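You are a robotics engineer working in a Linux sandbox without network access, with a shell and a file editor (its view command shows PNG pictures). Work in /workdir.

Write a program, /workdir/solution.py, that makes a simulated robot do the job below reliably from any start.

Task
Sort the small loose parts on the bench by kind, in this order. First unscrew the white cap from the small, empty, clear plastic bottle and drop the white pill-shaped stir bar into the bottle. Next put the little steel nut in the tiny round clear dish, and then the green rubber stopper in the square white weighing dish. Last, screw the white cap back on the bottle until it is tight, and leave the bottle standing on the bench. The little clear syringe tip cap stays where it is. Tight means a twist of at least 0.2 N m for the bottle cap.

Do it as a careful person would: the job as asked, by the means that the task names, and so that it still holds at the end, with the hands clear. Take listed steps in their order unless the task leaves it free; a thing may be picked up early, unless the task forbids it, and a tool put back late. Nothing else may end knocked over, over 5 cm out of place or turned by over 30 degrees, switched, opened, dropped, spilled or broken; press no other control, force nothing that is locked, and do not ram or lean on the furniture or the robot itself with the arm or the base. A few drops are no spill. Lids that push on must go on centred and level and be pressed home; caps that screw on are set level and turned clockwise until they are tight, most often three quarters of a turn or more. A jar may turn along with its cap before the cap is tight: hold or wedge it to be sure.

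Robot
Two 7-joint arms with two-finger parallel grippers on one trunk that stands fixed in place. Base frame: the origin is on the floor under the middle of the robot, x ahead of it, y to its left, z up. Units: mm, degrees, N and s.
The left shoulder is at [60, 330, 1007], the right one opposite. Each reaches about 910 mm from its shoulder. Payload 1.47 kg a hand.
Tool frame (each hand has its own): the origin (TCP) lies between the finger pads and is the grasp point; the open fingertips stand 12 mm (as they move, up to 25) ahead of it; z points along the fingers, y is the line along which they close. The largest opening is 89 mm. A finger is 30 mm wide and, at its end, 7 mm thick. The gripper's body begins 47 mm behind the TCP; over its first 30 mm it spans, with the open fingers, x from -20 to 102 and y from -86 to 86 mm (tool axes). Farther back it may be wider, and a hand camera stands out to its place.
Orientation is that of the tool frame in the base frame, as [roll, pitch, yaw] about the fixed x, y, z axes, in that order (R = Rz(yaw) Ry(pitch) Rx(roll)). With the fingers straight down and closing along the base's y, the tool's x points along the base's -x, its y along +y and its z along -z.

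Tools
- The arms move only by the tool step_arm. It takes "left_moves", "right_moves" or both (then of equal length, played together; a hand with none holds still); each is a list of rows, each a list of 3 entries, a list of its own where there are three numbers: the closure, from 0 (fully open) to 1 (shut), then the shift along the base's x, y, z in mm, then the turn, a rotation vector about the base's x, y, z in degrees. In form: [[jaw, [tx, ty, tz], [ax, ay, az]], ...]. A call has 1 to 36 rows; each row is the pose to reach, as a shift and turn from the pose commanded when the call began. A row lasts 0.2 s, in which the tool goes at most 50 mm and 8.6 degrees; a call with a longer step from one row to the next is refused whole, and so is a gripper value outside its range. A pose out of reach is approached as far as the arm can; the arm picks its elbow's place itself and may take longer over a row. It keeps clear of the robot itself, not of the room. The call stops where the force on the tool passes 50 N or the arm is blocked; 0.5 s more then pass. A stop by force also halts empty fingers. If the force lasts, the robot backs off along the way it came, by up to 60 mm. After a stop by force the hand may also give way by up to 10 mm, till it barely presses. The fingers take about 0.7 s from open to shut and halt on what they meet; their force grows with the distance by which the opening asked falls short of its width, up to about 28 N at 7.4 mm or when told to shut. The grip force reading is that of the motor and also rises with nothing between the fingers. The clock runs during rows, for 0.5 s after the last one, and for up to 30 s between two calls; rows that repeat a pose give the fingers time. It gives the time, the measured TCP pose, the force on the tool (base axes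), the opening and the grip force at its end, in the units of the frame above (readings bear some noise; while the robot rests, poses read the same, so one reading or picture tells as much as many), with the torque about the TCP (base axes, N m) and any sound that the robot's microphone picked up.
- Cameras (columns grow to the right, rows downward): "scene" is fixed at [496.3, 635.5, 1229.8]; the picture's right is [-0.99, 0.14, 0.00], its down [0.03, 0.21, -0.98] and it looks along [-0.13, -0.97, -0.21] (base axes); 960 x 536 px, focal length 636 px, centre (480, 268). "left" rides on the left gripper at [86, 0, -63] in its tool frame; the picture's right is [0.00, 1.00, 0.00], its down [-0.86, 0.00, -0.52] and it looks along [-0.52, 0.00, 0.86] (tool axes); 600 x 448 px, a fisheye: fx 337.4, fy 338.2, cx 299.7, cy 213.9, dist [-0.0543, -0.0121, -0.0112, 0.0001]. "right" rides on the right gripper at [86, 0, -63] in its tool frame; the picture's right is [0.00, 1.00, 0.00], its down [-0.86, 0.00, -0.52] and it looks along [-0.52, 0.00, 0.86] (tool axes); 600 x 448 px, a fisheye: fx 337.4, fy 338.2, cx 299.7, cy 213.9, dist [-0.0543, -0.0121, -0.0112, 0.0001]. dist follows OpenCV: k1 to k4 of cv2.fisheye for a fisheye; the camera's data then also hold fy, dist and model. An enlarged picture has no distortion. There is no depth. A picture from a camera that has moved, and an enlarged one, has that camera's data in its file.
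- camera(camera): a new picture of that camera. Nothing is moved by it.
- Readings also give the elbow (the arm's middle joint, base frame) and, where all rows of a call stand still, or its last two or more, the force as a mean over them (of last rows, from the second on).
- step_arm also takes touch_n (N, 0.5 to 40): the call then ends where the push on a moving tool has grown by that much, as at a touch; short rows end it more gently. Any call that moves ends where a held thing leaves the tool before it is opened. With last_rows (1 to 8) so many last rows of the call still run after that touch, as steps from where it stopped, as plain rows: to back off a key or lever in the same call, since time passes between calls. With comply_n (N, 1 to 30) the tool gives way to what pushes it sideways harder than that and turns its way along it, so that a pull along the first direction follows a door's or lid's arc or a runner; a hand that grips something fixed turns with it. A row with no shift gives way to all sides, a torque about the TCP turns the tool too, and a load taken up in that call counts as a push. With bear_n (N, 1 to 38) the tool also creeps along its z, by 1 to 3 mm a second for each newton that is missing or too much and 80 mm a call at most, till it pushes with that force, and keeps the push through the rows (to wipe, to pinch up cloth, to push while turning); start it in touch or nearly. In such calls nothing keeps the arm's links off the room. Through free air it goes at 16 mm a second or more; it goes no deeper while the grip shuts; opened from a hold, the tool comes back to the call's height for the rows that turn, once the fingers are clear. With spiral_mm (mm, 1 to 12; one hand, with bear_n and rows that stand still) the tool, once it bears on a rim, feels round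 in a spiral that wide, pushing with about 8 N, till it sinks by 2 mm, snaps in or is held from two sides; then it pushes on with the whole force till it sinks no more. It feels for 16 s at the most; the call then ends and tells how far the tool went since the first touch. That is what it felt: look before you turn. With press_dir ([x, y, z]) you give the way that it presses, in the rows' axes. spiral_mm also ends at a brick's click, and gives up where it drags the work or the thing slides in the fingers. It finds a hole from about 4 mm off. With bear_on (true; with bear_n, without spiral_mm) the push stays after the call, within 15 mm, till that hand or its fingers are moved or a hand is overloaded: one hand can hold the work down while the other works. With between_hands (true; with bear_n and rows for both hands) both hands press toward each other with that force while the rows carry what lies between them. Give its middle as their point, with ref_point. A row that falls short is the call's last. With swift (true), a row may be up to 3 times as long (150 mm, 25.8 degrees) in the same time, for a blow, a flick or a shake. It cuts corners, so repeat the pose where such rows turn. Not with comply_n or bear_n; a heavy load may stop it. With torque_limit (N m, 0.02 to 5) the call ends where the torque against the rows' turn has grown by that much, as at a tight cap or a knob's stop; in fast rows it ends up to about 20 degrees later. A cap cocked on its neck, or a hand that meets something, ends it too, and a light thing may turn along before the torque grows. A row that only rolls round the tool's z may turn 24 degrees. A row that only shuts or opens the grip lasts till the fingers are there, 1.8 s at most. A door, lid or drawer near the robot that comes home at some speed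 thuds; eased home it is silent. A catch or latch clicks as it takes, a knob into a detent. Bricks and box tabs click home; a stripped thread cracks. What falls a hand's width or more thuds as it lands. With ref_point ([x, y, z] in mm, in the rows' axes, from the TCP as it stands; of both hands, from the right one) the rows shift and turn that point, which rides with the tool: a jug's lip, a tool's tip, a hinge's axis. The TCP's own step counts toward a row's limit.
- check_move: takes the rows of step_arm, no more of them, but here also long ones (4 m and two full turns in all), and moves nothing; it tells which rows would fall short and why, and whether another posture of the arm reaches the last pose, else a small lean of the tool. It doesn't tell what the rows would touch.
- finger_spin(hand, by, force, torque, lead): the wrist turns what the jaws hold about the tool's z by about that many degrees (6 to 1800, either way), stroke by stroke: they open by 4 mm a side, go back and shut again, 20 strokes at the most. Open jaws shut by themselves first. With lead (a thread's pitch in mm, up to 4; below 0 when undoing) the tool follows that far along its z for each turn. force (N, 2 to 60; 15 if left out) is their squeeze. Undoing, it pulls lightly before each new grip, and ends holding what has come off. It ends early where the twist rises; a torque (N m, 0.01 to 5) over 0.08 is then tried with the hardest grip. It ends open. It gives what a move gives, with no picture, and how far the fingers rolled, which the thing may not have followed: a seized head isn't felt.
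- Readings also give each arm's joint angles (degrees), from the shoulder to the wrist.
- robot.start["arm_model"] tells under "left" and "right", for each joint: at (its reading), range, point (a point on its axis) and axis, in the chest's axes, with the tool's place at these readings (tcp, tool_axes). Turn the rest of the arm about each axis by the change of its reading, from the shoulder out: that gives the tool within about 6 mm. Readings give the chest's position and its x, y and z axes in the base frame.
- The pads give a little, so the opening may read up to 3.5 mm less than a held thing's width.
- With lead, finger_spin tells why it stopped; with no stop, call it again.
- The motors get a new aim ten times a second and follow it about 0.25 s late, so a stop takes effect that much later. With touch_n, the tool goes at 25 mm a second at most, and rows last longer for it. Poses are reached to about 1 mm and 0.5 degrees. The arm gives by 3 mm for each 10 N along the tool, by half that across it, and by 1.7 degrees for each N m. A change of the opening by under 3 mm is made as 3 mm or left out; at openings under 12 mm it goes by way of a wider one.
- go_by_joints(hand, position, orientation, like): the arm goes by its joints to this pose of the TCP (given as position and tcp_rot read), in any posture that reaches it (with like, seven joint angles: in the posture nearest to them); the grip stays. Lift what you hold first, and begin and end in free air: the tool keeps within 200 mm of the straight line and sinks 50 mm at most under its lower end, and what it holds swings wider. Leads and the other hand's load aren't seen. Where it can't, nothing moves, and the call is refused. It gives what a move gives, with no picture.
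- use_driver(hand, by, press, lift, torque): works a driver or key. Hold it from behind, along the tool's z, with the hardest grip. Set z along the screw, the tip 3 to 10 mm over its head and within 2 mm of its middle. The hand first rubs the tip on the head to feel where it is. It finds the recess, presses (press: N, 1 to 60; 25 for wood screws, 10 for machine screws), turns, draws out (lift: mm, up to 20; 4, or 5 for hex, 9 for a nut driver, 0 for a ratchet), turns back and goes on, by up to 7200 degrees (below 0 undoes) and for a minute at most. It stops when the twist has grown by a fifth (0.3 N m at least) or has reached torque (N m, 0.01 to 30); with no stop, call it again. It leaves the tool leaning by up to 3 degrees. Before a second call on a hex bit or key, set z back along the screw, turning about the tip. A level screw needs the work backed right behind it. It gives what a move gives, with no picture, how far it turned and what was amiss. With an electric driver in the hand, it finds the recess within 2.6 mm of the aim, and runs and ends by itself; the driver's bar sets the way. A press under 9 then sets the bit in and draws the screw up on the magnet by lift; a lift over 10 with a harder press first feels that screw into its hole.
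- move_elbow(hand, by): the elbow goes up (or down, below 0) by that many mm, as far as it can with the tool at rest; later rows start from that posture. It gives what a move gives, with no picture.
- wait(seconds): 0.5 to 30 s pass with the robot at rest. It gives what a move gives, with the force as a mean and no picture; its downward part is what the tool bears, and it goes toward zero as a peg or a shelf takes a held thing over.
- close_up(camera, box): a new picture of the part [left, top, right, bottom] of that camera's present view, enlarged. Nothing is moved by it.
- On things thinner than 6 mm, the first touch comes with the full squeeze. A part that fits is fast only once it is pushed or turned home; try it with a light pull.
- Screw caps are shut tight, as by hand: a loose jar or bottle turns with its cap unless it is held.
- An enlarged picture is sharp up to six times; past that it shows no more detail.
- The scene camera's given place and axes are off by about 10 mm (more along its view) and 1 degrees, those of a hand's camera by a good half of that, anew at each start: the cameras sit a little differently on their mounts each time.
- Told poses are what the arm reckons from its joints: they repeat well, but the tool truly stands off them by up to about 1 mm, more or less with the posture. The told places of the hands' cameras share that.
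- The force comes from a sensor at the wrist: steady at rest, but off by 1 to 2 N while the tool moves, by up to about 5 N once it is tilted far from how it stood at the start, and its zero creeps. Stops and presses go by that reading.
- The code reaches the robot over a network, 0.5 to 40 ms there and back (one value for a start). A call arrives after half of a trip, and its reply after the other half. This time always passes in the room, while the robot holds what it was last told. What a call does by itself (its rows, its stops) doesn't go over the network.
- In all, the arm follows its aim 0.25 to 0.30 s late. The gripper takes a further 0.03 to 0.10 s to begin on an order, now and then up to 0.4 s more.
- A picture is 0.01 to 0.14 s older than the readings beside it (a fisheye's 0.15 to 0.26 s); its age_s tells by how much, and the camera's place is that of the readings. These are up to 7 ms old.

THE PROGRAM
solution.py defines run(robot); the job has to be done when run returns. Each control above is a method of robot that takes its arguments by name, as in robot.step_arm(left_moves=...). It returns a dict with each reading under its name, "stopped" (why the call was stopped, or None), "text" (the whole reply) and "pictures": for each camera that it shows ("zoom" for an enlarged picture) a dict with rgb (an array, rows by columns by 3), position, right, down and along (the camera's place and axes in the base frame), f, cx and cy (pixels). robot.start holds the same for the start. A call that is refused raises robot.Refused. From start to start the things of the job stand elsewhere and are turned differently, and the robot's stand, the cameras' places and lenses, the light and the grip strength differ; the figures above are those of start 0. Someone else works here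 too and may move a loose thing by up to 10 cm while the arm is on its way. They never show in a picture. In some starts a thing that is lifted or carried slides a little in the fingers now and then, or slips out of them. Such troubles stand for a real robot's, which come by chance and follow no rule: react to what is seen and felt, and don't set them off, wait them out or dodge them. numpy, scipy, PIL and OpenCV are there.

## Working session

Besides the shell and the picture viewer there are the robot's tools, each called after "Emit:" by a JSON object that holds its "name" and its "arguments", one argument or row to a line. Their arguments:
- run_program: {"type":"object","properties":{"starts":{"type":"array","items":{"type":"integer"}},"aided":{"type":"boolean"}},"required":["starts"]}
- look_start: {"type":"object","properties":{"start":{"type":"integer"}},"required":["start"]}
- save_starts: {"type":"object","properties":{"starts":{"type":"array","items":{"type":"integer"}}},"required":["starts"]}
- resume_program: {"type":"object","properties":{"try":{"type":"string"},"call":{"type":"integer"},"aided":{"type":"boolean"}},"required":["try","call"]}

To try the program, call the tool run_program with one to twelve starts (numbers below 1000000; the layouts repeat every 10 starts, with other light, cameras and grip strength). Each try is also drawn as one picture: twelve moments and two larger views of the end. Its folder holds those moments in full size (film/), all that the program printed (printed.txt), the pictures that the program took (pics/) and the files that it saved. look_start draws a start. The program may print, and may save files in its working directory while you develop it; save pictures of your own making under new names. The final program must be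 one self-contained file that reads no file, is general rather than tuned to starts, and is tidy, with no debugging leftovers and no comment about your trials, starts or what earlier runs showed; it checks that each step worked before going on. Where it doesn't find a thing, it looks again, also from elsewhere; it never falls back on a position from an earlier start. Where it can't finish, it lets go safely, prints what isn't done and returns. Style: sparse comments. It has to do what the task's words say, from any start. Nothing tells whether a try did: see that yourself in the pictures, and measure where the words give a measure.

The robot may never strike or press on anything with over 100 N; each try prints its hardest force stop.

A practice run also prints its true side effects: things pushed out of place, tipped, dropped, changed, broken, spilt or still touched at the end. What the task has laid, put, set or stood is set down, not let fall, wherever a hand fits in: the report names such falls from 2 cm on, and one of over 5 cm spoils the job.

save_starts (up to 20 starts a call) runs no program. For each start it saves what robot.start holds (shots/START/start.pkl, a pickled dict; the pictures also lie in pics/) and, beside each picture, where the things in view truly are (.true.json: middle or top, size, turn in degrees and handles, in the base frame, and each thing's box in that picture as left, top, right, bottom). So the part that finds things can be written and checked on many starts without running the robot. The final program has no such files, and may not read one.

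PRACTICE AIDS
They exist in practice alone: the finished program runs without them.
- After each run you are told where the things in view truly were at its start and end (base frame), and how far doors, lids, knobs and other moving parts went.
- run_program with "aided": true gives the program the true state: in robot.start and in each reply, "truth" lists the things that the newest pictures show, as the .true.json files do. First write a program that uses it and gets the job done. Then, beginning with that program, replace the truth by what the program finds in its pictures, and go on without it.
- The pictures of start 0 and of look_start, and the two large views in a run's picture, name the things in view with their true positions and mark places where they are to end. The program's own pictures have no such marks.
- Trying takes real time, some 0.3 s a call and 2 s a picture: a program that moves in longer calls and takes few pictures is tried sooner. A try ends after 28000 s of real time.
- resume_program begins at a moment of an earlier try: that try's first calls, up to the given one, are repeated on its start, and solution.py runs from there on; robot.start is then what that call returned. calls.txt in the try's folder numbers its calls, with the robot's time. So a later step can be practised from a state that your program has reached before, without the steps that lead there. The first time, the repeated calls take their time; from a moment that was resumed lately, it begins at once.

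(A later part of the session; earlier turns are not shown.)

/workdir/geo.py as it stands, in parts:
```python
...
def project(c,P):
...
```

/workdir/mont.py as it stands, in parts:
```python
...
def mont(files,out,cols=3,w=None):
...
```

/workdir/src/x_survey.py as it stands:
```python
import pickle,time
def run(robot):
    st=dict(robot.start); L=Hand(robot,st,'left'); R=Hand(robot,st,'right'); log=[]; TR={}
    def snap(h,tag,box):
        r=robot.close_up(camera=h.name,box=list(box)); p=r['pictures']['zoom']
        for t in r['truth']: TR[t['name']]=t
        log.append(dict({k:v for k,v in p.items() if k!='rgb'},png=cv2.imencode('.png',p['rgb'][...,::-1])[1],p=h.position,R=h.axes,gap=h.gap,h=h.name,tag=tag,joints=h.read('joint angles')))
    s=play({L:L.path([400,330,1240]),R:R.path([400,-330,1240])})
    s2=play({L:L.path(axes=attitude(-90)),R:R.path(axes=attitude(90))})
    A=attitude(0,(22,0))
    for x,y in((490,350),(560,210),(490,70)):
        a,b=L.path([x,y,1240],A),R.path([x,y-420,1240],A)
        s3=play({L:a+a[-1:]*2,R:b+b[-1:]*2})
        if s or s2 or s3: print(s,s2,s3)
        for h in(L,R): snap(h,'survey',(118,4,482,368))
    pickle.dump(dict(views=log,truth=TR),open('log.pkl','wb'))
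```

Emit:
{"name": "run_program", "arguments": {
  "starts": [0,11,42,3,54,25,56,27,48,39],
  "aided": true
}}

```text
start 0: the program ran to its end; ended at 11 s after 11 calls; force stops 0; side effects: none; picture: runs/012_start0/film.png
truly, at the start (base frame, mm): plastic bottle middle [449.0, -271.0, 954.0], turned 160.0 degrees; magnetic stir bar middle [540.0, -90.0, 904.0], turned -4.0 degrees; steel nut middle [561.0, 76.0, 902.0], turned 168.0 degrees; small clear dish middle [500.0, 31.0, 903.0], turned -115.0 degrees; rubber stopper middle [597.0, -102.0, 918.0], turned 109.0 degrees; weighing dish middle [511.0, -171.0, 913.0], turned -82.0 degrees; bottle cap middle [449.0, -271.0, 1002.0], turned 160.0 degrees; tube cap middle [491.0, 310.0, 993.0], turned -110.0 degrees; syringe tip cap middle [540.0, 128.0, 908.0], turned -90.0 degrees; sample tube middle [491.0, 310.0, 948.0], turned -110.0 degrees
truly, at the end (base frame, mm): plastic bottle middle [449.0, -271.0, 954.0], turned 160.0 degrees; magnetic stir bar middle [540.0, -90.0, 904.0], turned -4.0 degrees; steel nut middle [561.0, 76.0, 902.0], turned 168.0 degrees; small clear dish middle [500.0, 31.0, 903.0], turned -115.0 degrees; rubber stopper middle [597.0, -102.0, 918.0], turned 109.0 degrees; weighing dish middle [511.0, -171.0, 913.0], turned -82.0 degrees; bottle cap middle [449.0, -271.0, 1002.0], turned 160.0 degrees; microtube lid middle [715.0, -238.0, 1009.0], turned to -0.0 degrees (shut 0.0, open 130.0); tube cap middle [491.0, 310.0, 993.0], turned -110.0 degrees; syringe tip cap middle [540.0, 128.0, 908.0], turned -90.0 degrees; microtube lid middle [714.0, -218.0, 1009.0], turned to -0.0 degrees (shut 0.0, open 130.0); microtube middle [715.0, -238.0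, 989.0], turned 2.0 degrees; microtube lid middle [732.0, -237.0, 1009.0], turned to -0.0 degrees (shut 0.0, open 130.0); microtube lid middle [712.0, -197.0, 1009.0], turned to -0.0 degrees (shut 0.0, open 130.0); microtube middle [714.0, -218.0, 989.0], turned -5.0 degrees; microtube lid middle [731.0, -217.0, 1009.0], turned to -0.0 degrees (shut 0.0, open 130.0)
truly, parts that move: rate key slides from 0 (shut) to 2 (open) mm: -0 at the start, -0 to -0 on the way, -0 at the end; volume key slides from 0 (shut) to 2 (open) mm: -0 at the start, -0 to -0 on the way, -0 at the end; microtube lid turns from 0 (shut) to 130 (open) degrees: -0 at the start, -0 to -0 on the way, -0 at the end; stop key slides from 0 (shut) to 2 (open) mm: -0 at the start, -0 to -0 on the way, -0 at the end; microtube lid turns from 0 (shut) to 130 (open) degrees: -0 at the start, -0 to -0 on the way, -0 at the end; run key slides from 0 (shut) to 2 (open) mm: -0 at the start, -0 to -0 on the way, -0 at the end; microtube lid turns from 0 (shut) to 130 (open) degrees: -0 at the start, -0 to -0 on the way, -0 at the end; microtube lid turns from 0 (shut) to 130 (open) degrees: -0 at the start, -0 to -0 on the way, -0 at the end

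start 11: the program ran to its end; ended at 12 s after 11 calls; force stops 0; side effects: none; picture: runs/012_start11/film.png
truly, at the start (base frame, mm): plastic bottle middle [591.0, -176.0, 954.0], turned -67.0 degrees; magnetic stir bar middle [492.0, 177.0, 904.0], turned -110.0 degrees; steel nut middle [476.0, 334.0, 902.0], turned -66.0 degrees; small clear dish middle [489.0, -194.0, 903.0], turned 52.0 degrees; rubber stopper middle [477.0, -118.0, 918.0], turned 153.0 degrees; weighing dish middle [514.0, -293.0, 913.0], turned 99.0 degrees; tube cap middle [491.0, 260.0, 993.0], turned -110.0 degrees; syringe tip cap middle [540.0, 78.0, 908.0], turned -90.0 degrees; sample tube middle [491.0, 260.0, 948.0], turned -110.0 degrees; bottle cap middle [591.0, -176.0, 1002.0], turned -67.0 degrees; run key middle [664.0, 171.0, 945.0], slid to -0.0 (shut 0.0, open 2.0); glass beaker middle [558.0, 313.0, 945.0], turned -115.0 degrees; stop key middle [664.0, 195.0, 945.0], slid to -0.0 (shut 0.0, open 2.0); volume key middle [664.0, 219.0, 945.0], slid to -0.0 (shut 0.0, open 2.0); pump power switch middle [700.0, 58.0, 932.0], turned to 12.0 degrees (shut -12.0, open 12.0); rate key middle [664.0, 243.0, 945.0], slid to -0.0 (shut 0.0, open 2.0)
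truly, at the end (base frame, mm): plastic bottle middle [591.0, -176.0, 954.0], turned -67.0 degrees; magnetic stir bar middle [492.0, 177.0, 904.0], turned -110.0 degrees; steel nut middle [476.0, 334.0, 902.0], turned -66.0 degrees; small clear dish middle [489.0, -194.0, 903.0], turned 52.0 degrees; rubber stopper middle [477.0, -118.0, 918.0], turned 153.0 degrees; weighing dish middle [514.0, -293.0, 913.0], turned 99.0 degrees; bottle cap middle [591.0, -176.0, 1002.0], turned -67.0 degrees; tube cap middle [491.0, 260.0, 993.0], turned -110.0 degrees; microtube lid middle [715.0, -288.0, 1009.0], turned to -0.0 degrees (shut 0.0, open 130.0); microtube lid middle [713.0, -268.0, 1009.0], turned to -0.0 degrees (shut 0.0, open 130.0); microtube lid middle [712.0, -248.0, 1009.0], turned to -0.0 degrees (shut 0.0, open 130.0); syringe tip cap middle [540.0, 78.0, 908.0], turned -90.0 degrees; microtube lid middle [732.0, -288.0, 1009.0], turned to -0.0 degrees (shut 0.0, open 130.0); microtube middle [715.0, -288.0, 989.0], turned 2.0 degrees; microtube lid middle [730.0, -267.0, 1009.0], turned to -0.0 degrees (shut 0.0, open 130.0); microtube middle [713.0, -268.0, 989.0], turned -5.0 degrees
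truly, parts that move: run key slides from 0 (shut) to 2 (open) mm: -0 at the start, -0 to -0 on the way, -0 at the end; stop key slides from 0 (shut) to 2 (open) mm: -0 at the start, -0 to -0 on the way, -0 at the end; volume key slides from 0 (shut) to 2 (open) mm: -0 at the start, -0 to -0 on the way, -0 at the end; pump power switch turns from -12 (shut) to 12 (open) degrees: 12 at the start, 12 to 12 on the way, 12 at the end; rate key slides from 0 (shut) to 2 (open) mm: -0 at the start, -0 to -0 on the way, -0 at the end; microtube lid turns from 0 (shut) to 130 (open) degrees: -0 at the start, -0 to -0 on the way, -0 at the end; microtube lid turns from 0 (shut) to 130 (open) degrees: -0 at the start, -0 to -0 on the way, -0 at the end; microtube lid turns from 0 (shut) to 130 (open) degrees: -0 at the start, -0 to -0 on the way, -0 at the end

start 42: the program ran to its end; ended at 12 s after 12 calls; force stops 0; side effects: none; picture: runs/012_start42/film.png
truly, at the start (base frame, mm): plastic bottle middle [604.0, -112.0, 954.0], turned -5.0 degrees; magnetic stir bar middle [439.0, 166.0, 904.0], turned 100.0 degrees; steel nut middle [418.0, 68.0, 902.0], turned -178.0 degrees; small clear dish middle [575.0, 42.0, 903.0], turned 86.0 degrees; rubber stopper middle [574.0, -21.0, 918.0], turned 108.0 degrees; weighing dish middle [581.0, -223.0, 913.0], turned 13.0 degrees; tube cap middle [491.0, 310.0, 993.0], turned -110.0 degrees; bottle cap middle [604.0, -112.0, 1002.0], turned -5.0 degrees; sample tube middle [491.0, 310.0, 948.0], turned -110.0 degrees; syringe tip cap middle [540.0, 128.0, 908.0], turned -90.0 degrees; glass beaker middle [558.0, 363.0, 945.0], turned -115.0 degrees; microtube lid middle [712.0, -198.0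, 1009.0], turned to -0.0 degrees (shut 0.0, open 130.0); run key middle [664.0, 221.0, 945.0], slid to -0.0 (shut 0.0, open 2.0); microtube lid middle [713.0, -218.0, 1009.0], turned to -0.0 degrees (shut 0.0, open 130.0); stop key middle [664.0, 245.0, 945.0], slid to -0.0 (shut 0.0, open 2.0); microtube middle [712.0, -198.0, 989.0], turned -12.0 degrees
truly, at the end (base frame, mm): plastic bottle middle [604.0, -112.0, 954.0], turned -5.0 degrees; magnetic stir bar middle [439.0, 166.0, 904.0], turned 100.0 degrees; steel nut middle [418.0, 68.0, 902.0], turned -178.0 degrees; small clear dish middle [575.0, 42.0, 903.0], turned 86.0 degrees; rubber stopper middle [574.0, -21.0, 918.0], turned 108.0 degrees; weighing dish middle [581.0, -223.0, 913.0], turned 13.0 degrees; bottle cap middle [604.0, -112.0, 1002.0], turned -5.0 degrees; microtube lid middle [715.0, -238.0, 1009.0], turned to -0.0 degrees (shut 0.0, open 130.0); tube cap middle [491.0, 310.0, 993.0], turned -110.0 degrees; syringe tip cap middle [540.0, 128.0, 908.0], turned -90.0 degrees; microtube lid middle [713.0, -218.0, 1009.0], turned to -0.0 degrees (shut 0.0, open 130.0); microtube middle [715.0, -238.0, 989.0], turned 2.0 degrees; microtube lid middle [732.0, -238.0, 1009.0], turned to -0.0 degrees (shut 0.0, open 130.0); microtube lid middle [712.0, -198.0, 1009.0], turned to -0.0 degrees (shut 0.0, open 130.0); microtube middle [713.0, -218.0, 989.0], turned -5.0 degrees; microtube lid middle [730.0, -217.0, 1009.0], turned to -0.0 degrees (shut 0.0, open 130.0)
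truly, parts that move: microtube lid turns from 0 (shut) to 130 (open) degrees: -0 at the start, -0 to -0 on the way, -0 at the end; run key slides from 0 (shut) to 2 (open) mm: -0 at the start, -0 to -0 on the way, -0 at the end; microtube lid turns from 0 (shut) to 130 (open) degrees: -0 at the start, -0 to -0 on the way, -0 at the end; stop key slides from 0 (shut) to 2 (open) mm: -0 at the start, -0 to -0 on the way, -0 at the end; rate key slides from 0 (shut) to 2 (open) mm: -0 at the start, -0 to -0 on the way, -0 at the end; microtube lid turns from 0 (shut) to 130 (open) degrees: -0 at the start, -0 to -0 on the way, -0 at the end; volume key slides from 0 (shut) to 2 (open) mm: -0 at the start, -0 to -0 on the way, -0 at the end; microtube lid turns from 0 (shut) to 130 (open) degrees: -0 at the start, -0 to -0 on the way, -0 at the end

start 3: the program ran to its end; ended at 12 s after 11 calls; force stops 0; side effects: none; picture: runs/012_start3/film.png
truly, at the start (base frame, mm): plastic bottle middle [480.0, -59.0, 954.0], turned 93.0 degrees; magnetic stir bar middle [534.0, 220.0, 904.0], turned 160.0 degrees; steel nut middle [536.0, 408.0, 902.0], turned 62.0 degrees; small clear dish middle [656.0, -34.0, 903.0], turned -123.0 degrees; rubber stopper middle [542.0, 12.0, 918.0], turned -29.0 degrees; weighing dish middle [568.0, -172.0, 913.0], turned 92.0 degrees; bottle cap middle [480.0, -59.0, 1002.0], turned 93.0 degrees; tube cap middle [541.0, 310.0, 993.0], turned -110.0 degrees; sample tube middle [541.0, 310.0, 948.0], turned -110.0 degrees; syringe tip cap middle [590.0, 128.0, 908.0], turned -90.0 degrees; glass beaker middle [608.0, 363.0, 945.0], turned -115.0 degrees
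truly, at the end (base frame, mm): plastic bottle middle [480.0, -59.0, 954.0], turned 93.0 degrees; magnetic stir bar middle [534.0, 220.0, 904.0], turned 160.0 degrees; steel nut middle [536.0, 408.0, 902.0], turned 62.0 degrees; small clear dish middle [656.0, -34.0, 903.0], turned -123.0 degrees; rubber stopper middle [542.0, 12.0, 918.0], turned -29.0 degrees; weighing dish middle [568.0, -172.0, 913.0], turned 92.0 degrees; bottle cap middle [480.0, -59.0, 1002.0], turned 93.0 degrees; tube cap middle [541.0, 310.0, 993.0], turned -110.0 degrees; syringe tip cap middle [590.0, 128.0, 908.0], turned -90.0 degrees; microtube lid middle [765.0, -238.0, 1009.0], turned to -0.0 degrees (shut 0.0, open 130.0); microtube lid middle [763.0, -218.0, 1009.0], turned to -0.0 degrees (shut 0.0, open 130.0); sample tube middle [541.0, 310.0, 948.0], turned -110.0 degrees; microtube middle [765.0, -238.0, 989.0], turned 2.0 degrees; microtube lid middle [762.0, -198.0, 1009.0], turned to -0.0 degrees (shut 0.0, open 130.0); microtube lid middle [782.0, -238.0, 1009.0], turned to -0.0 degrees (shut 0.0, open 130.0); microtube middle [763.0, -218.0, 989.0], turned -5.0 degrees
truly, parts that move: rate key slides from 0 (shut) to 2 (open) mm: -0 at the start, -0 to -0 on the way, -0 at the end; tweezers arm turns from 0 (shut) to 3 (open) degrees: -0 at the start, -0 to -0 on the way, -0 at the end; volume key slides from 0 (shut) to 2 (open) mm: -0 at the start, -0 to -0 on the way, -0 at the end; stop key slides from 0 (shut) to 2 (open) mm: -0 at the start, -0 to -0 on the way, -0 at the end; microtube lid turns from 0 (shut) to 130 (open) degrees: -0 at the start, -0 to -0 on the way, -0 at the end; microtube lid turns from 0 (shut) to 130 (open) degrees: -0 at the start,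 -0 to -0 on the way, -0 at the end; microtube lid turns from 0 (shut) to 130 (open) degrees: -0 at the start, -0 to -0 on the way, -0 at the end; microtube lid turns from 0 (shut) to 130 (open) degrees: -0 at the start, -0 to -0 on the way, -0 at the end

start 54: the program ran to its end; ended at 14 s after 12 calls; force stops 0; side effects: none; picture: runs/012_start54/film.png
truly, at the start (base frame, mm): plastic bottle middle [548.0, -162.0, 954.0], turned -68.0 degrees; magnetic stir bar middle [722.0, 56.0, 904.0], turned -78.0 degrees; steel nut middle [532.0, 54.0, 902.0], turned 54.0 degrees; small clear dish middle [599.0, 64.0, 903.0], turned -92.0 degrees; rubber stopper middle [510.0, 128.0, 918.0], turned 144.0 degrees; weighing dish middle [686.0, -73.0, 913.0], turned 37.0 degrees; bottle cap middle [548.0, -162.0, 1002.0], turned -68.0 degrees; tube cap middle [541.0, 360.0, 993.0], turned -110.0 degrees; sample tube middle [541.0, 360.0, 948.0], turned -110.0 degrees; syringe tip cap middle [590.0, 178.0, 908.0], turned -90.0 degrees
truly, at the end (base frame, mm): plastic bottle middle [548.0, -162.0, 954.0], turned -68.0 degrees; magnetic stir bar middle [722.0, 56.0, 904.0], turned -78.0 degrees; steel nut middle [532.0, 54.0, 902.0], turned 54.0 degrees; small clear dish middle [599.0, 64.0, 903.0], turned -92.0 degrees; rubber stopper middle [510.0, 128.0, 918.0], turned 144.0 degrees; weighing dish middle [686.0, -73.0, 913.0], turned 37.0 degrees; bottle cap middle [548.0, -162.0, 1002.0], turned -68.0 degrees; syringe tip cap middle [590.0, 178.0, 908.0], turned -90.0 degrees; tweezers arm middle [515.0, -530.0, 905.0], turned to -0.0 degrees (shut 0.0, open 3.0); tube cap middle [541.0, 360.0, 993.0], turned -110.0 degrees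; tweezers middle [515.0, -538.0, 901.0], turned -93.0 degrees; z key middle [698.0, -435.0, 918.0], slid to -0.0 (shut 0.0, open 1.0); microtube lid middle [765.0, -188.0, 1009.0], turned to -0.0 degrees (shut 0.0, open 130.0); microtube lid middle [764.0, -168.0, 1009.0], turned to -0.0 degrees (shut 0.0, open 130.0); microtube middle [765.0, -188.0, 989.0], turned 2.0 degrees; s key middle [717.0, -444.0, 918.0], slid to -0.0 (shut 0.0, open 1.0)
truly, parts that move: tweezers arm turns from 0 (shut) to 3 (open) degrees: -0 at the start, -0 to -0 on the way, -0 at the end; volume key slides from 0 (shut) to 2 (open) mm: -0 at the start, -0 to -0 on the way, -0 at the end; rate key slides from 0 (shut) to 2 (open) mm: -0 at the start, -0 to -0 on the way, -0 at the end; stop key slides from 0 (shut) to 2 (open) mm: -0 at the start, -0 to -0 on the way, -0 at the end; microtube lid turns from 0 (shut) to 130 (open) degrees: -0 at the start, -0 to -0 on the way, -0 at the end; microtube lid turns from 0 (shut) to 130 (open) degrees: -0 at the start, -0 to -0 on the way, -0 at the end; microtube lid turns from 0 (shut) to 130 (open) degrees: -0 at the start, -0 to -0 on the way, -0 at the end; microtube lid turns from 0 (shut) to 130 (open) degrees: -0 at the start, -0 to -0 on the way, -0 at the end

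start 25: the program ran to its end; ended at 14 s after 12 calls; force stops 0; side effects: none; picture: runs/012_start25/film.png
truly, at the start (base frame, mm): plastic bottle middle [635.0, -88.0, 954.0], turned 116.0 degrees; magnetic stir bar middle [527.0, 165.0, 904.0], turned 48.0 degrees; steel nut middle [482.0, 245.0, 902.0], turned 58.0 degrees; small clear dish middle [506.0, -11.0, 903.0], turned -82.0 degrees; rubber stopper middle [497.0, -193.0, 918.0], turned 61.0 degrees; weighing dish middle [493.0, -360.0, 913.0], turned -104.0 degrees; tube cap middle [541.0, 310.0, 993.0], turned -110.0 degrees; sample tube middle [541.0, 310.0, 948.0], turned -110.0 degrees; syringe tip cap middle [590.0, 128.0, 908.0], turned -90.0 degrees; bottle cap middle [635.0, -88.0, 1002.0], turned 116.0 degrees; glass beaker middle [608.0, 363.0, 945.0], turned -115.0 degrees
truly, at the end (base frame, mm): plastic bottle middle [635.0, -88.0, 954.0], turned 116.0 degrees; magnetic stir bar middle [527.0, 165.0, 904.0], turned 48.0 degrees; small clear dish middle [506.0, -11.0, 903.0], turned -82.0 degrees; rubber stopper middle [497.0, -193.0, 918.0], turned 61.0 degrees; weighing dish middle [493.0, -360.0, 913.0], turned -104.0 degrees; bottle cap middle [635.0, -88.0, 1002.0], turned 116.0 degrees; tube cap middle [541.0, 310.0, 993.0], turned -110.0 degrees; syringe tip cap middle [590.0, 128.0, 908.0], turned -90.0 degrees; microtube lid middle [765.0, -238.0, 1009.0], turned to -0.0 degrees (shut 0.0, open 130.0); microtube lid middle [764.0, -218.0, 1009.0], turned to -0.0 degrees (shut 0.0, open 130.0); sample tube middle [541.0, 310.0, 948.0], turned -110.0 degrees; microtube middle [765.0, -238.0, 989.0], turned 2.0 degrees; microtube lid middle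 [762.0, -197.0, 1009.0], turned to -0.0 degrees (shut 0.0, open 130.0); microtube lid middle [782.0, -237.0, 1009.0], turned to -0.0 degrees (shut 0.0, open 130.0); microtube middle [764.0, -218.0, 989.0], turned -5.0 degrees; microtube lid middle [781.0, -217.0, 1009.0], turned to -0.0 degrees (shut 0.0, open 130.0)
truly, parts that move: rate key slides from 0 (shut) to 2 (open) mm: -0 at the start, -0 to -0 on the way, -0 at the end; tweezers arm turns from 0 (shut) to 3 (open) degrees: -0 at the start, -0 to -0 on the way, -0 at the end; volume key slides from 0 (shut) to 2 (open) mm: -0 at the start, -0 to -0 on the way, -0 at the end; stop key slides from 0 (shut) to 2 (open) mm: -0 at the start, -0 to -0 on the way, -0 at the end; microtube lid turns from 0 (shut) to 130 (open) degrees: -0 at the start, -0 to -0 on the way, -0 at the end; microtube lid turns from 0 (shut) to 130 (open) degrees: -0 at the start, -0 to -0 on the way, -0 at the end; microtube lid turns from 0 (shut) to 130 (open) degrees: -0 at the start, -0 to -0 on the way, -0 at the end; microtube lid turns from 0 (shut) to 130 (open) degrees: -0 at the start, -0 to -0 on the way, -0 at the end

start 56: the program ran to its end; ended at 11 s after 11 calls; force stops 0; side effects: none; picture: runs/012_start56/film.png
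truly, at the start (base frame, mm): plastic bottle middle [553.0, -168.0, 954.0], turned 103.0 degrees; magnetic stir bar middle [649.0, 78.0, 904.0], turned 109.0 degrees; steel nut middle [527.0, 176.0, 902.0], turned -176.0 degrees; small clear dish middle [671.0, -99.0, 903.0], turned 75.0 degrees; rubber stopper middle [505.0, 9.0, 918.0], turned 150.0 degrees; weighing dish middle [558.0, -294.0, 913.0], turned -127.0 degrees; bottle cap middle [553.0, -168.0, 1002.0], turned 103.0 degrees; tube cap middle [541.0, 310.0, 993.0], turned -110.0 degrees
truly, at the end (base frame, mm): plastic bottle middle [553.0, -168.0, 954.0], turned 103.0 degrees; magnetic stir bar middle [649.0, 78.0, 904.0], turned 109.0 degrees; steel nut middle [527.0, 176.0, 902.0], turned -176.0 degrees; small clear dish middle [671.0, -99.0, 903.0], turned 75.0 degrees; rubber stopper middle [505.0, 9.0, 918.0], turned 150.0 degrees; weighing dish middle [558.0, -294.0, 913.0], turned -127.0 degrees; bottle cap middle [553.0, -168.0, 1002.0], turned 103.0 degrees; tube cap middle [541.0, 310.0, 993.0], turned -110.0 degrees; syringe tip cap middle [590.0, 128.0, 908.0], turned -90.0 degrees; microtube lid middle [765.0, -238.0, 1009.0], turned to -0.0 degrees (shut 0.0, open 130.0); microtube lid middle [763.0, -218.0, 1009.0], turned to -0.0 degrees (shut 0.0, open 130.0); sample tube middle [541.0, 310.0, 948.0], turned -110.0 degrees; microtube middle [765.0, -238.0, 989.0], turned 2.0 degrees; microtube lid middle [762.0, -198.0, 1009.0], turned to -0.0 degrees (shut 0.0, open 130.0); microtube lid middle [782.0, -238.0, 1009.0], turned to -0.0 degrees (shut 0.0, open 130.0); microtube middle [763.0, -218.0, 989.0], turned -5.0 degrees
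truly, parts that move: rate key slides from 0 (shut) to 2 (open) mm: -0 at the start, -0 to -0 on the way, -0 at the end; tweezers arm turns from 0 (shut) to 3 (open) degrees: -0 at the start, -0 to -0 on the way, -0 at the end; volume key slides from 0 (shut) to 2 (open) mm: -0 at the start, -0 to -0 on the way, -0 at the end; stop key slides from 0 (shut) to 2 (open) mm: -0 at the start, -0 to -0 on the way, -0 at the end; microtube lid turns from 0 (shut) to 130 (open) degrees: -0 at the start, -0 to -0 on the way, -0 at the end; microtube lid turns from 0 (shut) to 130 (open) degrees: -0 at the start, -0 to -0 on the way, -0 at the end; microtube lid turns from 0 (shut) to 130 (open) degrees: -0 at the start, -0 to -0 on the way, -0 at the end; microtube lid turns from 0 (shut) to 130 (open) degrees: -0 at the start, -0 to -0 on the way, -0 at the end

start 27: the program ran to its end; ended at 13 s after 12 calls; force stops 0; side effects: none; picture: runs/012_start27/film.png
truly, at the start (base frame, mm): plastic bottle middle [479.0, -129.0, 954.0], turned -168.0 degrees; magnetic stir bar middle [561.0, 181.0, 904.0], turned -129.0 degrees; steel nut middle [494.0, 98.0, 902.0], turned 111.0 degrees; small clear dish middle [523.0, -32.0, 903.0], turned -56.0 degrees; rubber stopper middle [536.0, 42.0, 918.0], turned 129.0 degrees; weighing dish middle [675.0, -142.0, 913.0], turned 106.0 degrees; bottle cap middle [479.0, -129.0, 1002.0], turned -168.0 degrees; tube cap middle [541.0, 310.0, 993.0], turned -110.0 degrees; sample tube middle [541.0, 310.0, 948.0], turned -110.0 degrees; syringe tip cap middle [590.0, 128.0, 908.0], turned -90.0 degrees
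truly, at the end (base frame, mm): plastic bottle middle [479.0, -129.0, 954.0], turned -168.0 degrees; magnetic stir bar middle [561.0, 181.0, 904.0], turned -129.0 degrees; steel nut middle [494.0, 98.0, 902.0], turned 111.0 degrees; small clear dish middle [523.0, -32.0, 903.0], turned -56.0 degrees; rubber stopper middle [536.0, 42.0, 918.0], turned 129.0 degrees; weighing dish middle [675.0, -142.0, 913.0], turned 106.0 degrees; bottle cap middle [479.0, -129.0, 1002.0], turned -168.0 degrees; tube cap middle [541.0, 310.0, 993.0], turned -110.0 degrees; syringe tip cap middle [590.0, 128.0, 908.0], turned -90.0 degrees; microtube lid middle [765.0, -238.0, 1009.0], turned to -0.0 degrees (shut 0.0, open 130.0); microtube lid middle [764.0, -218.0, 1009.0], turned to -0.0 degrees (shut 0.0, open 130.0); sample tube middle [541.0, 310.0, 948.0], turned -110.0 degrees; microtube middle [765.0, -238.0, 989.0], turned 2.0 degrees; microtube lid middle [762.0, -197.0, 1009.0], turned to -0.0 degrees (shut 0.0, open 130.0); microtube lid middle [782.0, -237.0, 1009.0], turned to -0.0 degrees (shut 0.0, open 130.0); microtube middle [764.0, -218.0, 989.0], turned -5.0 degrees
truly, parts that move: rate key slides from 0 (shut) to 2 (open) mm: -0 at the start, -0 to -0 on the way, -0 at the end; tweezers arm turns from 0 (shut) to 3 (open) degrees: -0 at the start, -0 to -0 on the way, -0 at the end; volume key slides from 0 (shut) to 2 (open) mm: -0 at the start, -0 to -0 on the way, -0 at the end; stop key slides from 0 (shut) to 2 (open) mm: -0 at the start, -0 to -0 on the way, -0 at the end; microtube lid turns from 0 (shut) to 130 (open) degrees: -0 at the start, -0 to -0 on the way, -0 at the end; microtube lid turns from 0 (shut) to 130 (open) degrees: -0 at the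 start, -0 to -0 on the way, -0 at the end; microtube lid turns from 0 (shut) to 130 (open) degrees: -0 at the start, -0 to -0 on the way, -0 at the end; microtube lid turns from 0 (shut) to 130 (open) degrees: -0 at the start, -0 to -0 on the way, -0 at the end

start 48: the program ran to its end; ended at 13 s after 11 calls; force stops 0; side effects: none; picture: runs/012_start48/film.png
truly, at the start (base frame, mm): plastic bottle middle [494.0, -125.0, 954.0], turned -171.0 degrees; magnetic stir bar middle [489.0, 150.0, 904.0], turned -12.0 degrees; steel nut middle [615.0, 392.0, 902.0], turned -58.0 degrees; small clear dish middle [612.0, 7.0, 903.0], turned -160.0 degrees; rubber stopper middle [646.0, -52.0, 918.0], turned 114.0 degrees; weighing dish middle [510.0, -271.0, 913.0], turned 60.0 degrees; tube cap middle [541.0, 260.0, 993.0], turned -110.0 degrees; bottle cap middle [494.0, -125.0, 1002.0], turned -171.0 degrees; sample tube middle [541.0, 260.0, 948.0], turned -110.0 degrees; syringe tip cap middle [590.0, 78.0, 908.0], turned -90.0 degrees; glass beaker middle [608.0, 313.0, 945.0], turned -115.0 degrees; run key middle [714.0, 171.0, 945.0], slid to -0.0 (shut 0.0, open 2.0); stop key middle [714.0, 195.0, 945.0], slid to -0.0 (shut 0.0, open 2.0); volume key middle [714.0, 219.0, 945.0], slid to -0.0 (shut 0.0, open 2.0); rate key middle [714.0, 243.0, 945.0], slid to -0.0 (shut 0.0, open 2.0)
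truly, at the end (base frame, mm): plastic bottle middle [494.0, -125.0, 954.0], turned -171.0 degrees; magnetic stir bar middle [489.0, 150.0, 904.0], turned -12.0 degrees; steel nut middle [615.0, 392.0, 902.0], turned -58.0 degrees; small clear dish middle [612.0, 7.0, 903.0], turned -160.0 degrees; rubber stopper middle [646.0, -52.0, 918.0], turned 114.0 degrees; weighing dish middle [510.0, -271.0, 913.0], turned 60.0 degrees; bottle cap middle [494.0, -125.0, 1002.0], turned -171.0 degrees; tube cap middle [541.0, 260.0, 993.0], turned -110.0 degrees; syringe tip cap middle [590.0, 78.0, 908.0], turned -90.0 degrees; sample tube middle [541.0, 260.0, 948.0], turned -110.0 degrees; microtube lid middle [765.0, -288.0, 1009.0], turned to -0.0 degrees (shut 0.0, open 130.0); microtube lid middle [763.0, -268.0, 1009.0], turned to -0.0 degrees (shut 0.0, open 130.0); microtube lid middle [762.0, -248.0, 1009.0], turned to -0.0 degrees (shut 0.0, open 130.0); microtube middle [765.0, -288.0, 989.0], turned 2.0 degrees; microtube lid middle [782.0, -288.0, 1009.0], turned to -0.0 degrees (shut 0.0, open 130.0); microtube middle [763.0, -268.0, 989.0], turned -5.0 degrees
truly, parts that move: run key slides from 0 (shut) to 2 (open) mm: -0 at the start, -0 to -0 on the way, -0 at the end; stop key slides from 0 (shut) to 2 (open) mm: -0 at the start, -0 to -0 on the way, -0 at the end; volume key slides from 0 (shut) to 2 (open) mm: -0 at the start, -0 to -0 on the way, -0 at the end; rate key slides from 0 (shut) to 2 (open) mm: -0 at the start, -0 to -0 on the way, -0 at the end; microtube lid turns from 0 (shut) to 130 (open) degrees: -0 at the start, -0 to -0 on the way, -0 at the end; microtube lid turns from 0 (shut) to 130 (open) degrees: -0 at the start, -0 to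 -0 on the way, -0 at the end; microtube lid turns from 0 (shut) to 130 (open) degrees: -0 at the start, -0 to -0 on the way, -0 at the end; microtube lid turns from 0 (shut) to 130 (open) degrees: -0 at the start, -0 to -0 on the way, -0 at the end

start 39: the program ran to its end; ended at 12 s after 12 calls; force stops 0; side effects: none; picture: runs/012_start39/film.png
truly, at the start (base frame, mm): plastic bottle middle [434.0, -252.0, 954.0], turned 175.0 degrees; magnetic stir bar middle [581.0, -19.0, 904.0], turned -152.0 degrees; steel nut middle [479.0, 464.0, 902.0], turned -91.0 degrees; small clear dish middle [537.0, 93.0, 903.0], turned -115.0 degrees; rubber stopper middle [444.0, 26.0, 918.0], turned -32.0 degrees; weighing dish middle [587.0, -199.0, 913.0], turned 98.0 degrees; bottle cap middle [434.0, -252.0, 1002.0], turned 175.0 degrees; tube cap middle [491.0, 360.0, 993.0], turned -110.0 degrees; syringe tip cap middle [540.0, 178.0, 908.0], turned -90.0 degrees; sample tube middle [491.0, 360.0, 948.0], turned -110.0 degrees; microtube lid middle [712.0, -147.0, 1009.0], turned to -0.0 degrees (shut 0.0, open 130.0); microtube lid middle [714.0, -168.0, 1009.0], turned to -0.0 degrees (shut 0.0, open 130.0); microtube lid middle [715.0, -188.0, 1009.0], turned to -0.0 degrees (shut 0.0, open 130.0); microtube middle [712.0, -147.0, 989.0], turned -12.0 degrees; microtube middle [714.0, -168.0, 989.0], turned -5.0 degrees; microtube middle [715.0, -188.0, 989.0], turned 2.0 degrees
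truly, at the end (base frame, mm): plastic bottle middle [434.0, -252.0, 954.0], turned 175.0 degrees; magnetic stir bar middle [581.0, -19.0, 904.0], turned -152.0 degrees; steel nut middle [479.0, 464.0, 902.0], turned -91.0 degrees; small clear dish middle [537.0, 93.0, 903.0], turned -115.0 degrees; rubber stopper middle [444.0, 26.0, 918.0], turned -32.0 degrees; weighing dish middle [587.0, -199.0, 913.0], turned 98.0 degrees; bottle cap middle [434.0, -252.0, 1002.0], turned 175.0 degrees; syringe tip cap middle [540.0, 178.0, 908.0], turned -90.0 degrees; microtube lid middle [715.0, -188.0, 1009.0], turned to -0.0 degrees (shut 0.0, open 130.0); z key middle [648.0, -435.0, 918.0], slid to -0.0 (shut 0.0, open 1.0); microtube lid middle [714.0, -168.0, 1009.0], turned to -0.0 degrees (shut 0.0, open 130.0); tube fitting middle [757.0, -26.0, 999.0], turned -89.0 degrees; microtube middle [715.0, -188.0, 989.0], turned 2.0 degrees; microtube lid middle [732.0, -187.0, 1009.0], turned to -0.0 degrees (shut 0.0, open 130.0); buffer line middle [791.0, 7.0, 1027.0]; tube fitting middle [757.0, -43.0, 999.0], turned -89.0 degrees
truly, parts that move: microtube lid turns from 0 (shut) to 130 (open) degrees: -0 at the start, -0 to -0 on the way, -0 at the end; microtube lid turns from 0 (shut) to 130 (open) degrees: -0 at the start, -0 to -0 on the way, -0 at the end; microtube lid turns from 0 (shut) to 130 (open) degrees: -0 at the start, -0 to -0 on the way, -0 at the end; volume key slides from 0 (shut) to 2 (open) mm: -0 at the start, -0 to -0 on the way, -0 at the end; rate key slides from 0 (shut) to 2 (open) mm: -0 at the start, -0 to -0 on the way, -0 at the end; tweezers arm turns from 0 (shut) to 3 (open) degrees: -0 at the start, -0 to -0 on the way, -0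 at the end; stop key slides from 0 (shut) to 2 (open) mm: -0 at the start, -0 to -0 on the way, -0 at the end; microtube lid turns from 0 (shut) to 130 (open) degrees: -0 at the start, -0 to -0 on the way, -0 at the end
```

```bash
cd /workdir; cat runs/012_start*/printed.txt | cut -c1-200; cat > ds.py <<'EOF'
import pickle,cv2,numpy as np,glob
def load(d):
    D=pickle.load(open(d+'/log.pkl','rb'))
    for v in D['views']: v['rgb']=cv2.imdecode(v['png'],1)[...,::-1].copy()
    return D
SURV=sorted(glob.glob('runs/012_start*'),key=lambda s:int(s.split('start')[1])%10)
EOF
python3 - <<'EOF'
from ds import *; from mont import mont
ims=[]
for d in (SURV[0],SURV[8],SURV[9]):
    D=load(d); V=sorted(D['views'],key=lambda v:-v['p'][1])
    ims+=[v['rgb'][...,::-1] for v in V]
    print([(np.round(v['position']).tolist(),np.round(v['joints']).tolist()) for v in V][::5],V[0]['f'],V[0]['cx'],V[0]['cy'])
mont(ims,'v/a.png',6,320)
EOF
```

```text
[([542.0, 323.0, 1328.0], [1.0, -21.0, -3.0, 100.0, -0.0, 79.0, -20.0]), ([394.0, -312.0, 1270.0], [122.0, -70.0, -31.0, 93.0, -78.0, 129.0, -108.0])] 387.4 299.1 360.3
[([546.0, 350.0, 1330.0], [25.0, -23.0, -20.0, 100.0, -10.0, 80.0, 5.0]), ([545.0, -349.0, 1329.0], [2.0, -21.0, -4.0, 100.0, -1.0, 79.0, -2.0])] 387.4 299.1 360.3
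[([394.0, 314.0, 1269.0], [126.0, -72.0, -28.0, 92.0, -82.0, 134.0, -108.0]), ([393.0, -313.0, 1270.0], [122.0, -70.0, -31.0, 92.0, -78.0, 130.0, -108.0])] 387.4 299.1 360.3
```

View /workdir/v/a.png

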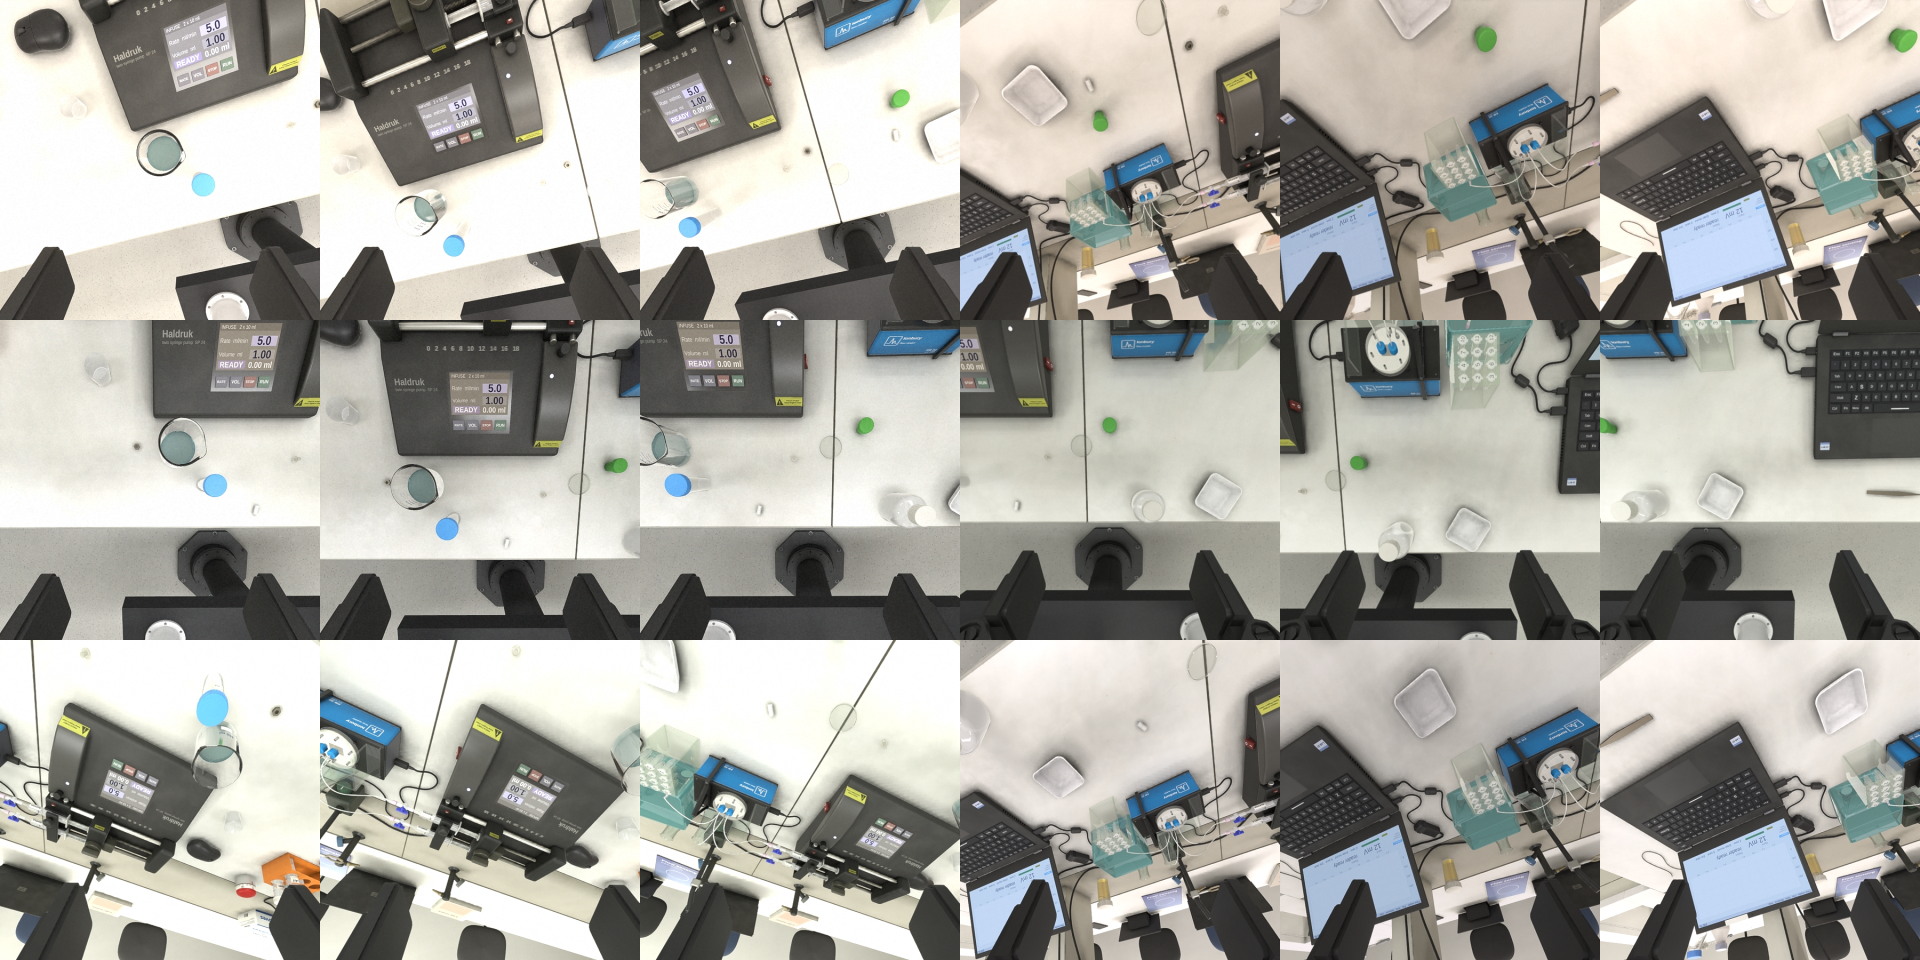

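```bash
cd /workdir; python3 - <<'EOF'
from ds import *; from mont import mont; from geo import project
ims=[]
for s,n in ((24,'d08'),(24,'d09'),(13,'d08'),(13,'d15')):
    L=pickle.load(open(f'runs/009_start{s}/log.pkl','rb')); e=[e for e in L if e['n']==n][0]
    c=pickle.load(open(f'runs/009_start{s}/{n}.pkl','rb')); im=cv2.imread(f'runs/009_start{s}/{n}.png')
    im=(255*(im/255.)**0.55).astype(np.uint8)
    g=e['gap']; t=np.interp(g,[33,50,70,89],[24.8,22.8,18.5,12.2])
    K=3; big=cv2.resize(im,None,fx=K,fy=K,interpolation=cv2.INTER_CUBIC)
    for sg in(-1,1):
        P=np.array([[15,sg*(g/2+7),t],[15,sg*g/2,t],[-15,sg*g/2,t],[-15,sg*g/2,t-30]])
        uv=project(c,np.array(e['p'])+P@np.array(e['R']).T)*K+(K-1)/2
        cv2.polylines(big,[np.round(uv).astype(np.int32)],False,(0,0,255),1)
        m=uv[1].astype(int); x0=np.clip(m[0]-225,0,1800-450); y0=np.clip(m[1]-60,0,1800-600)
        ims.append(big[y0:y0+600,x0:x0+450])
mont(ims,'v/a.png',4)
EOF
```

```text
(no output)
```

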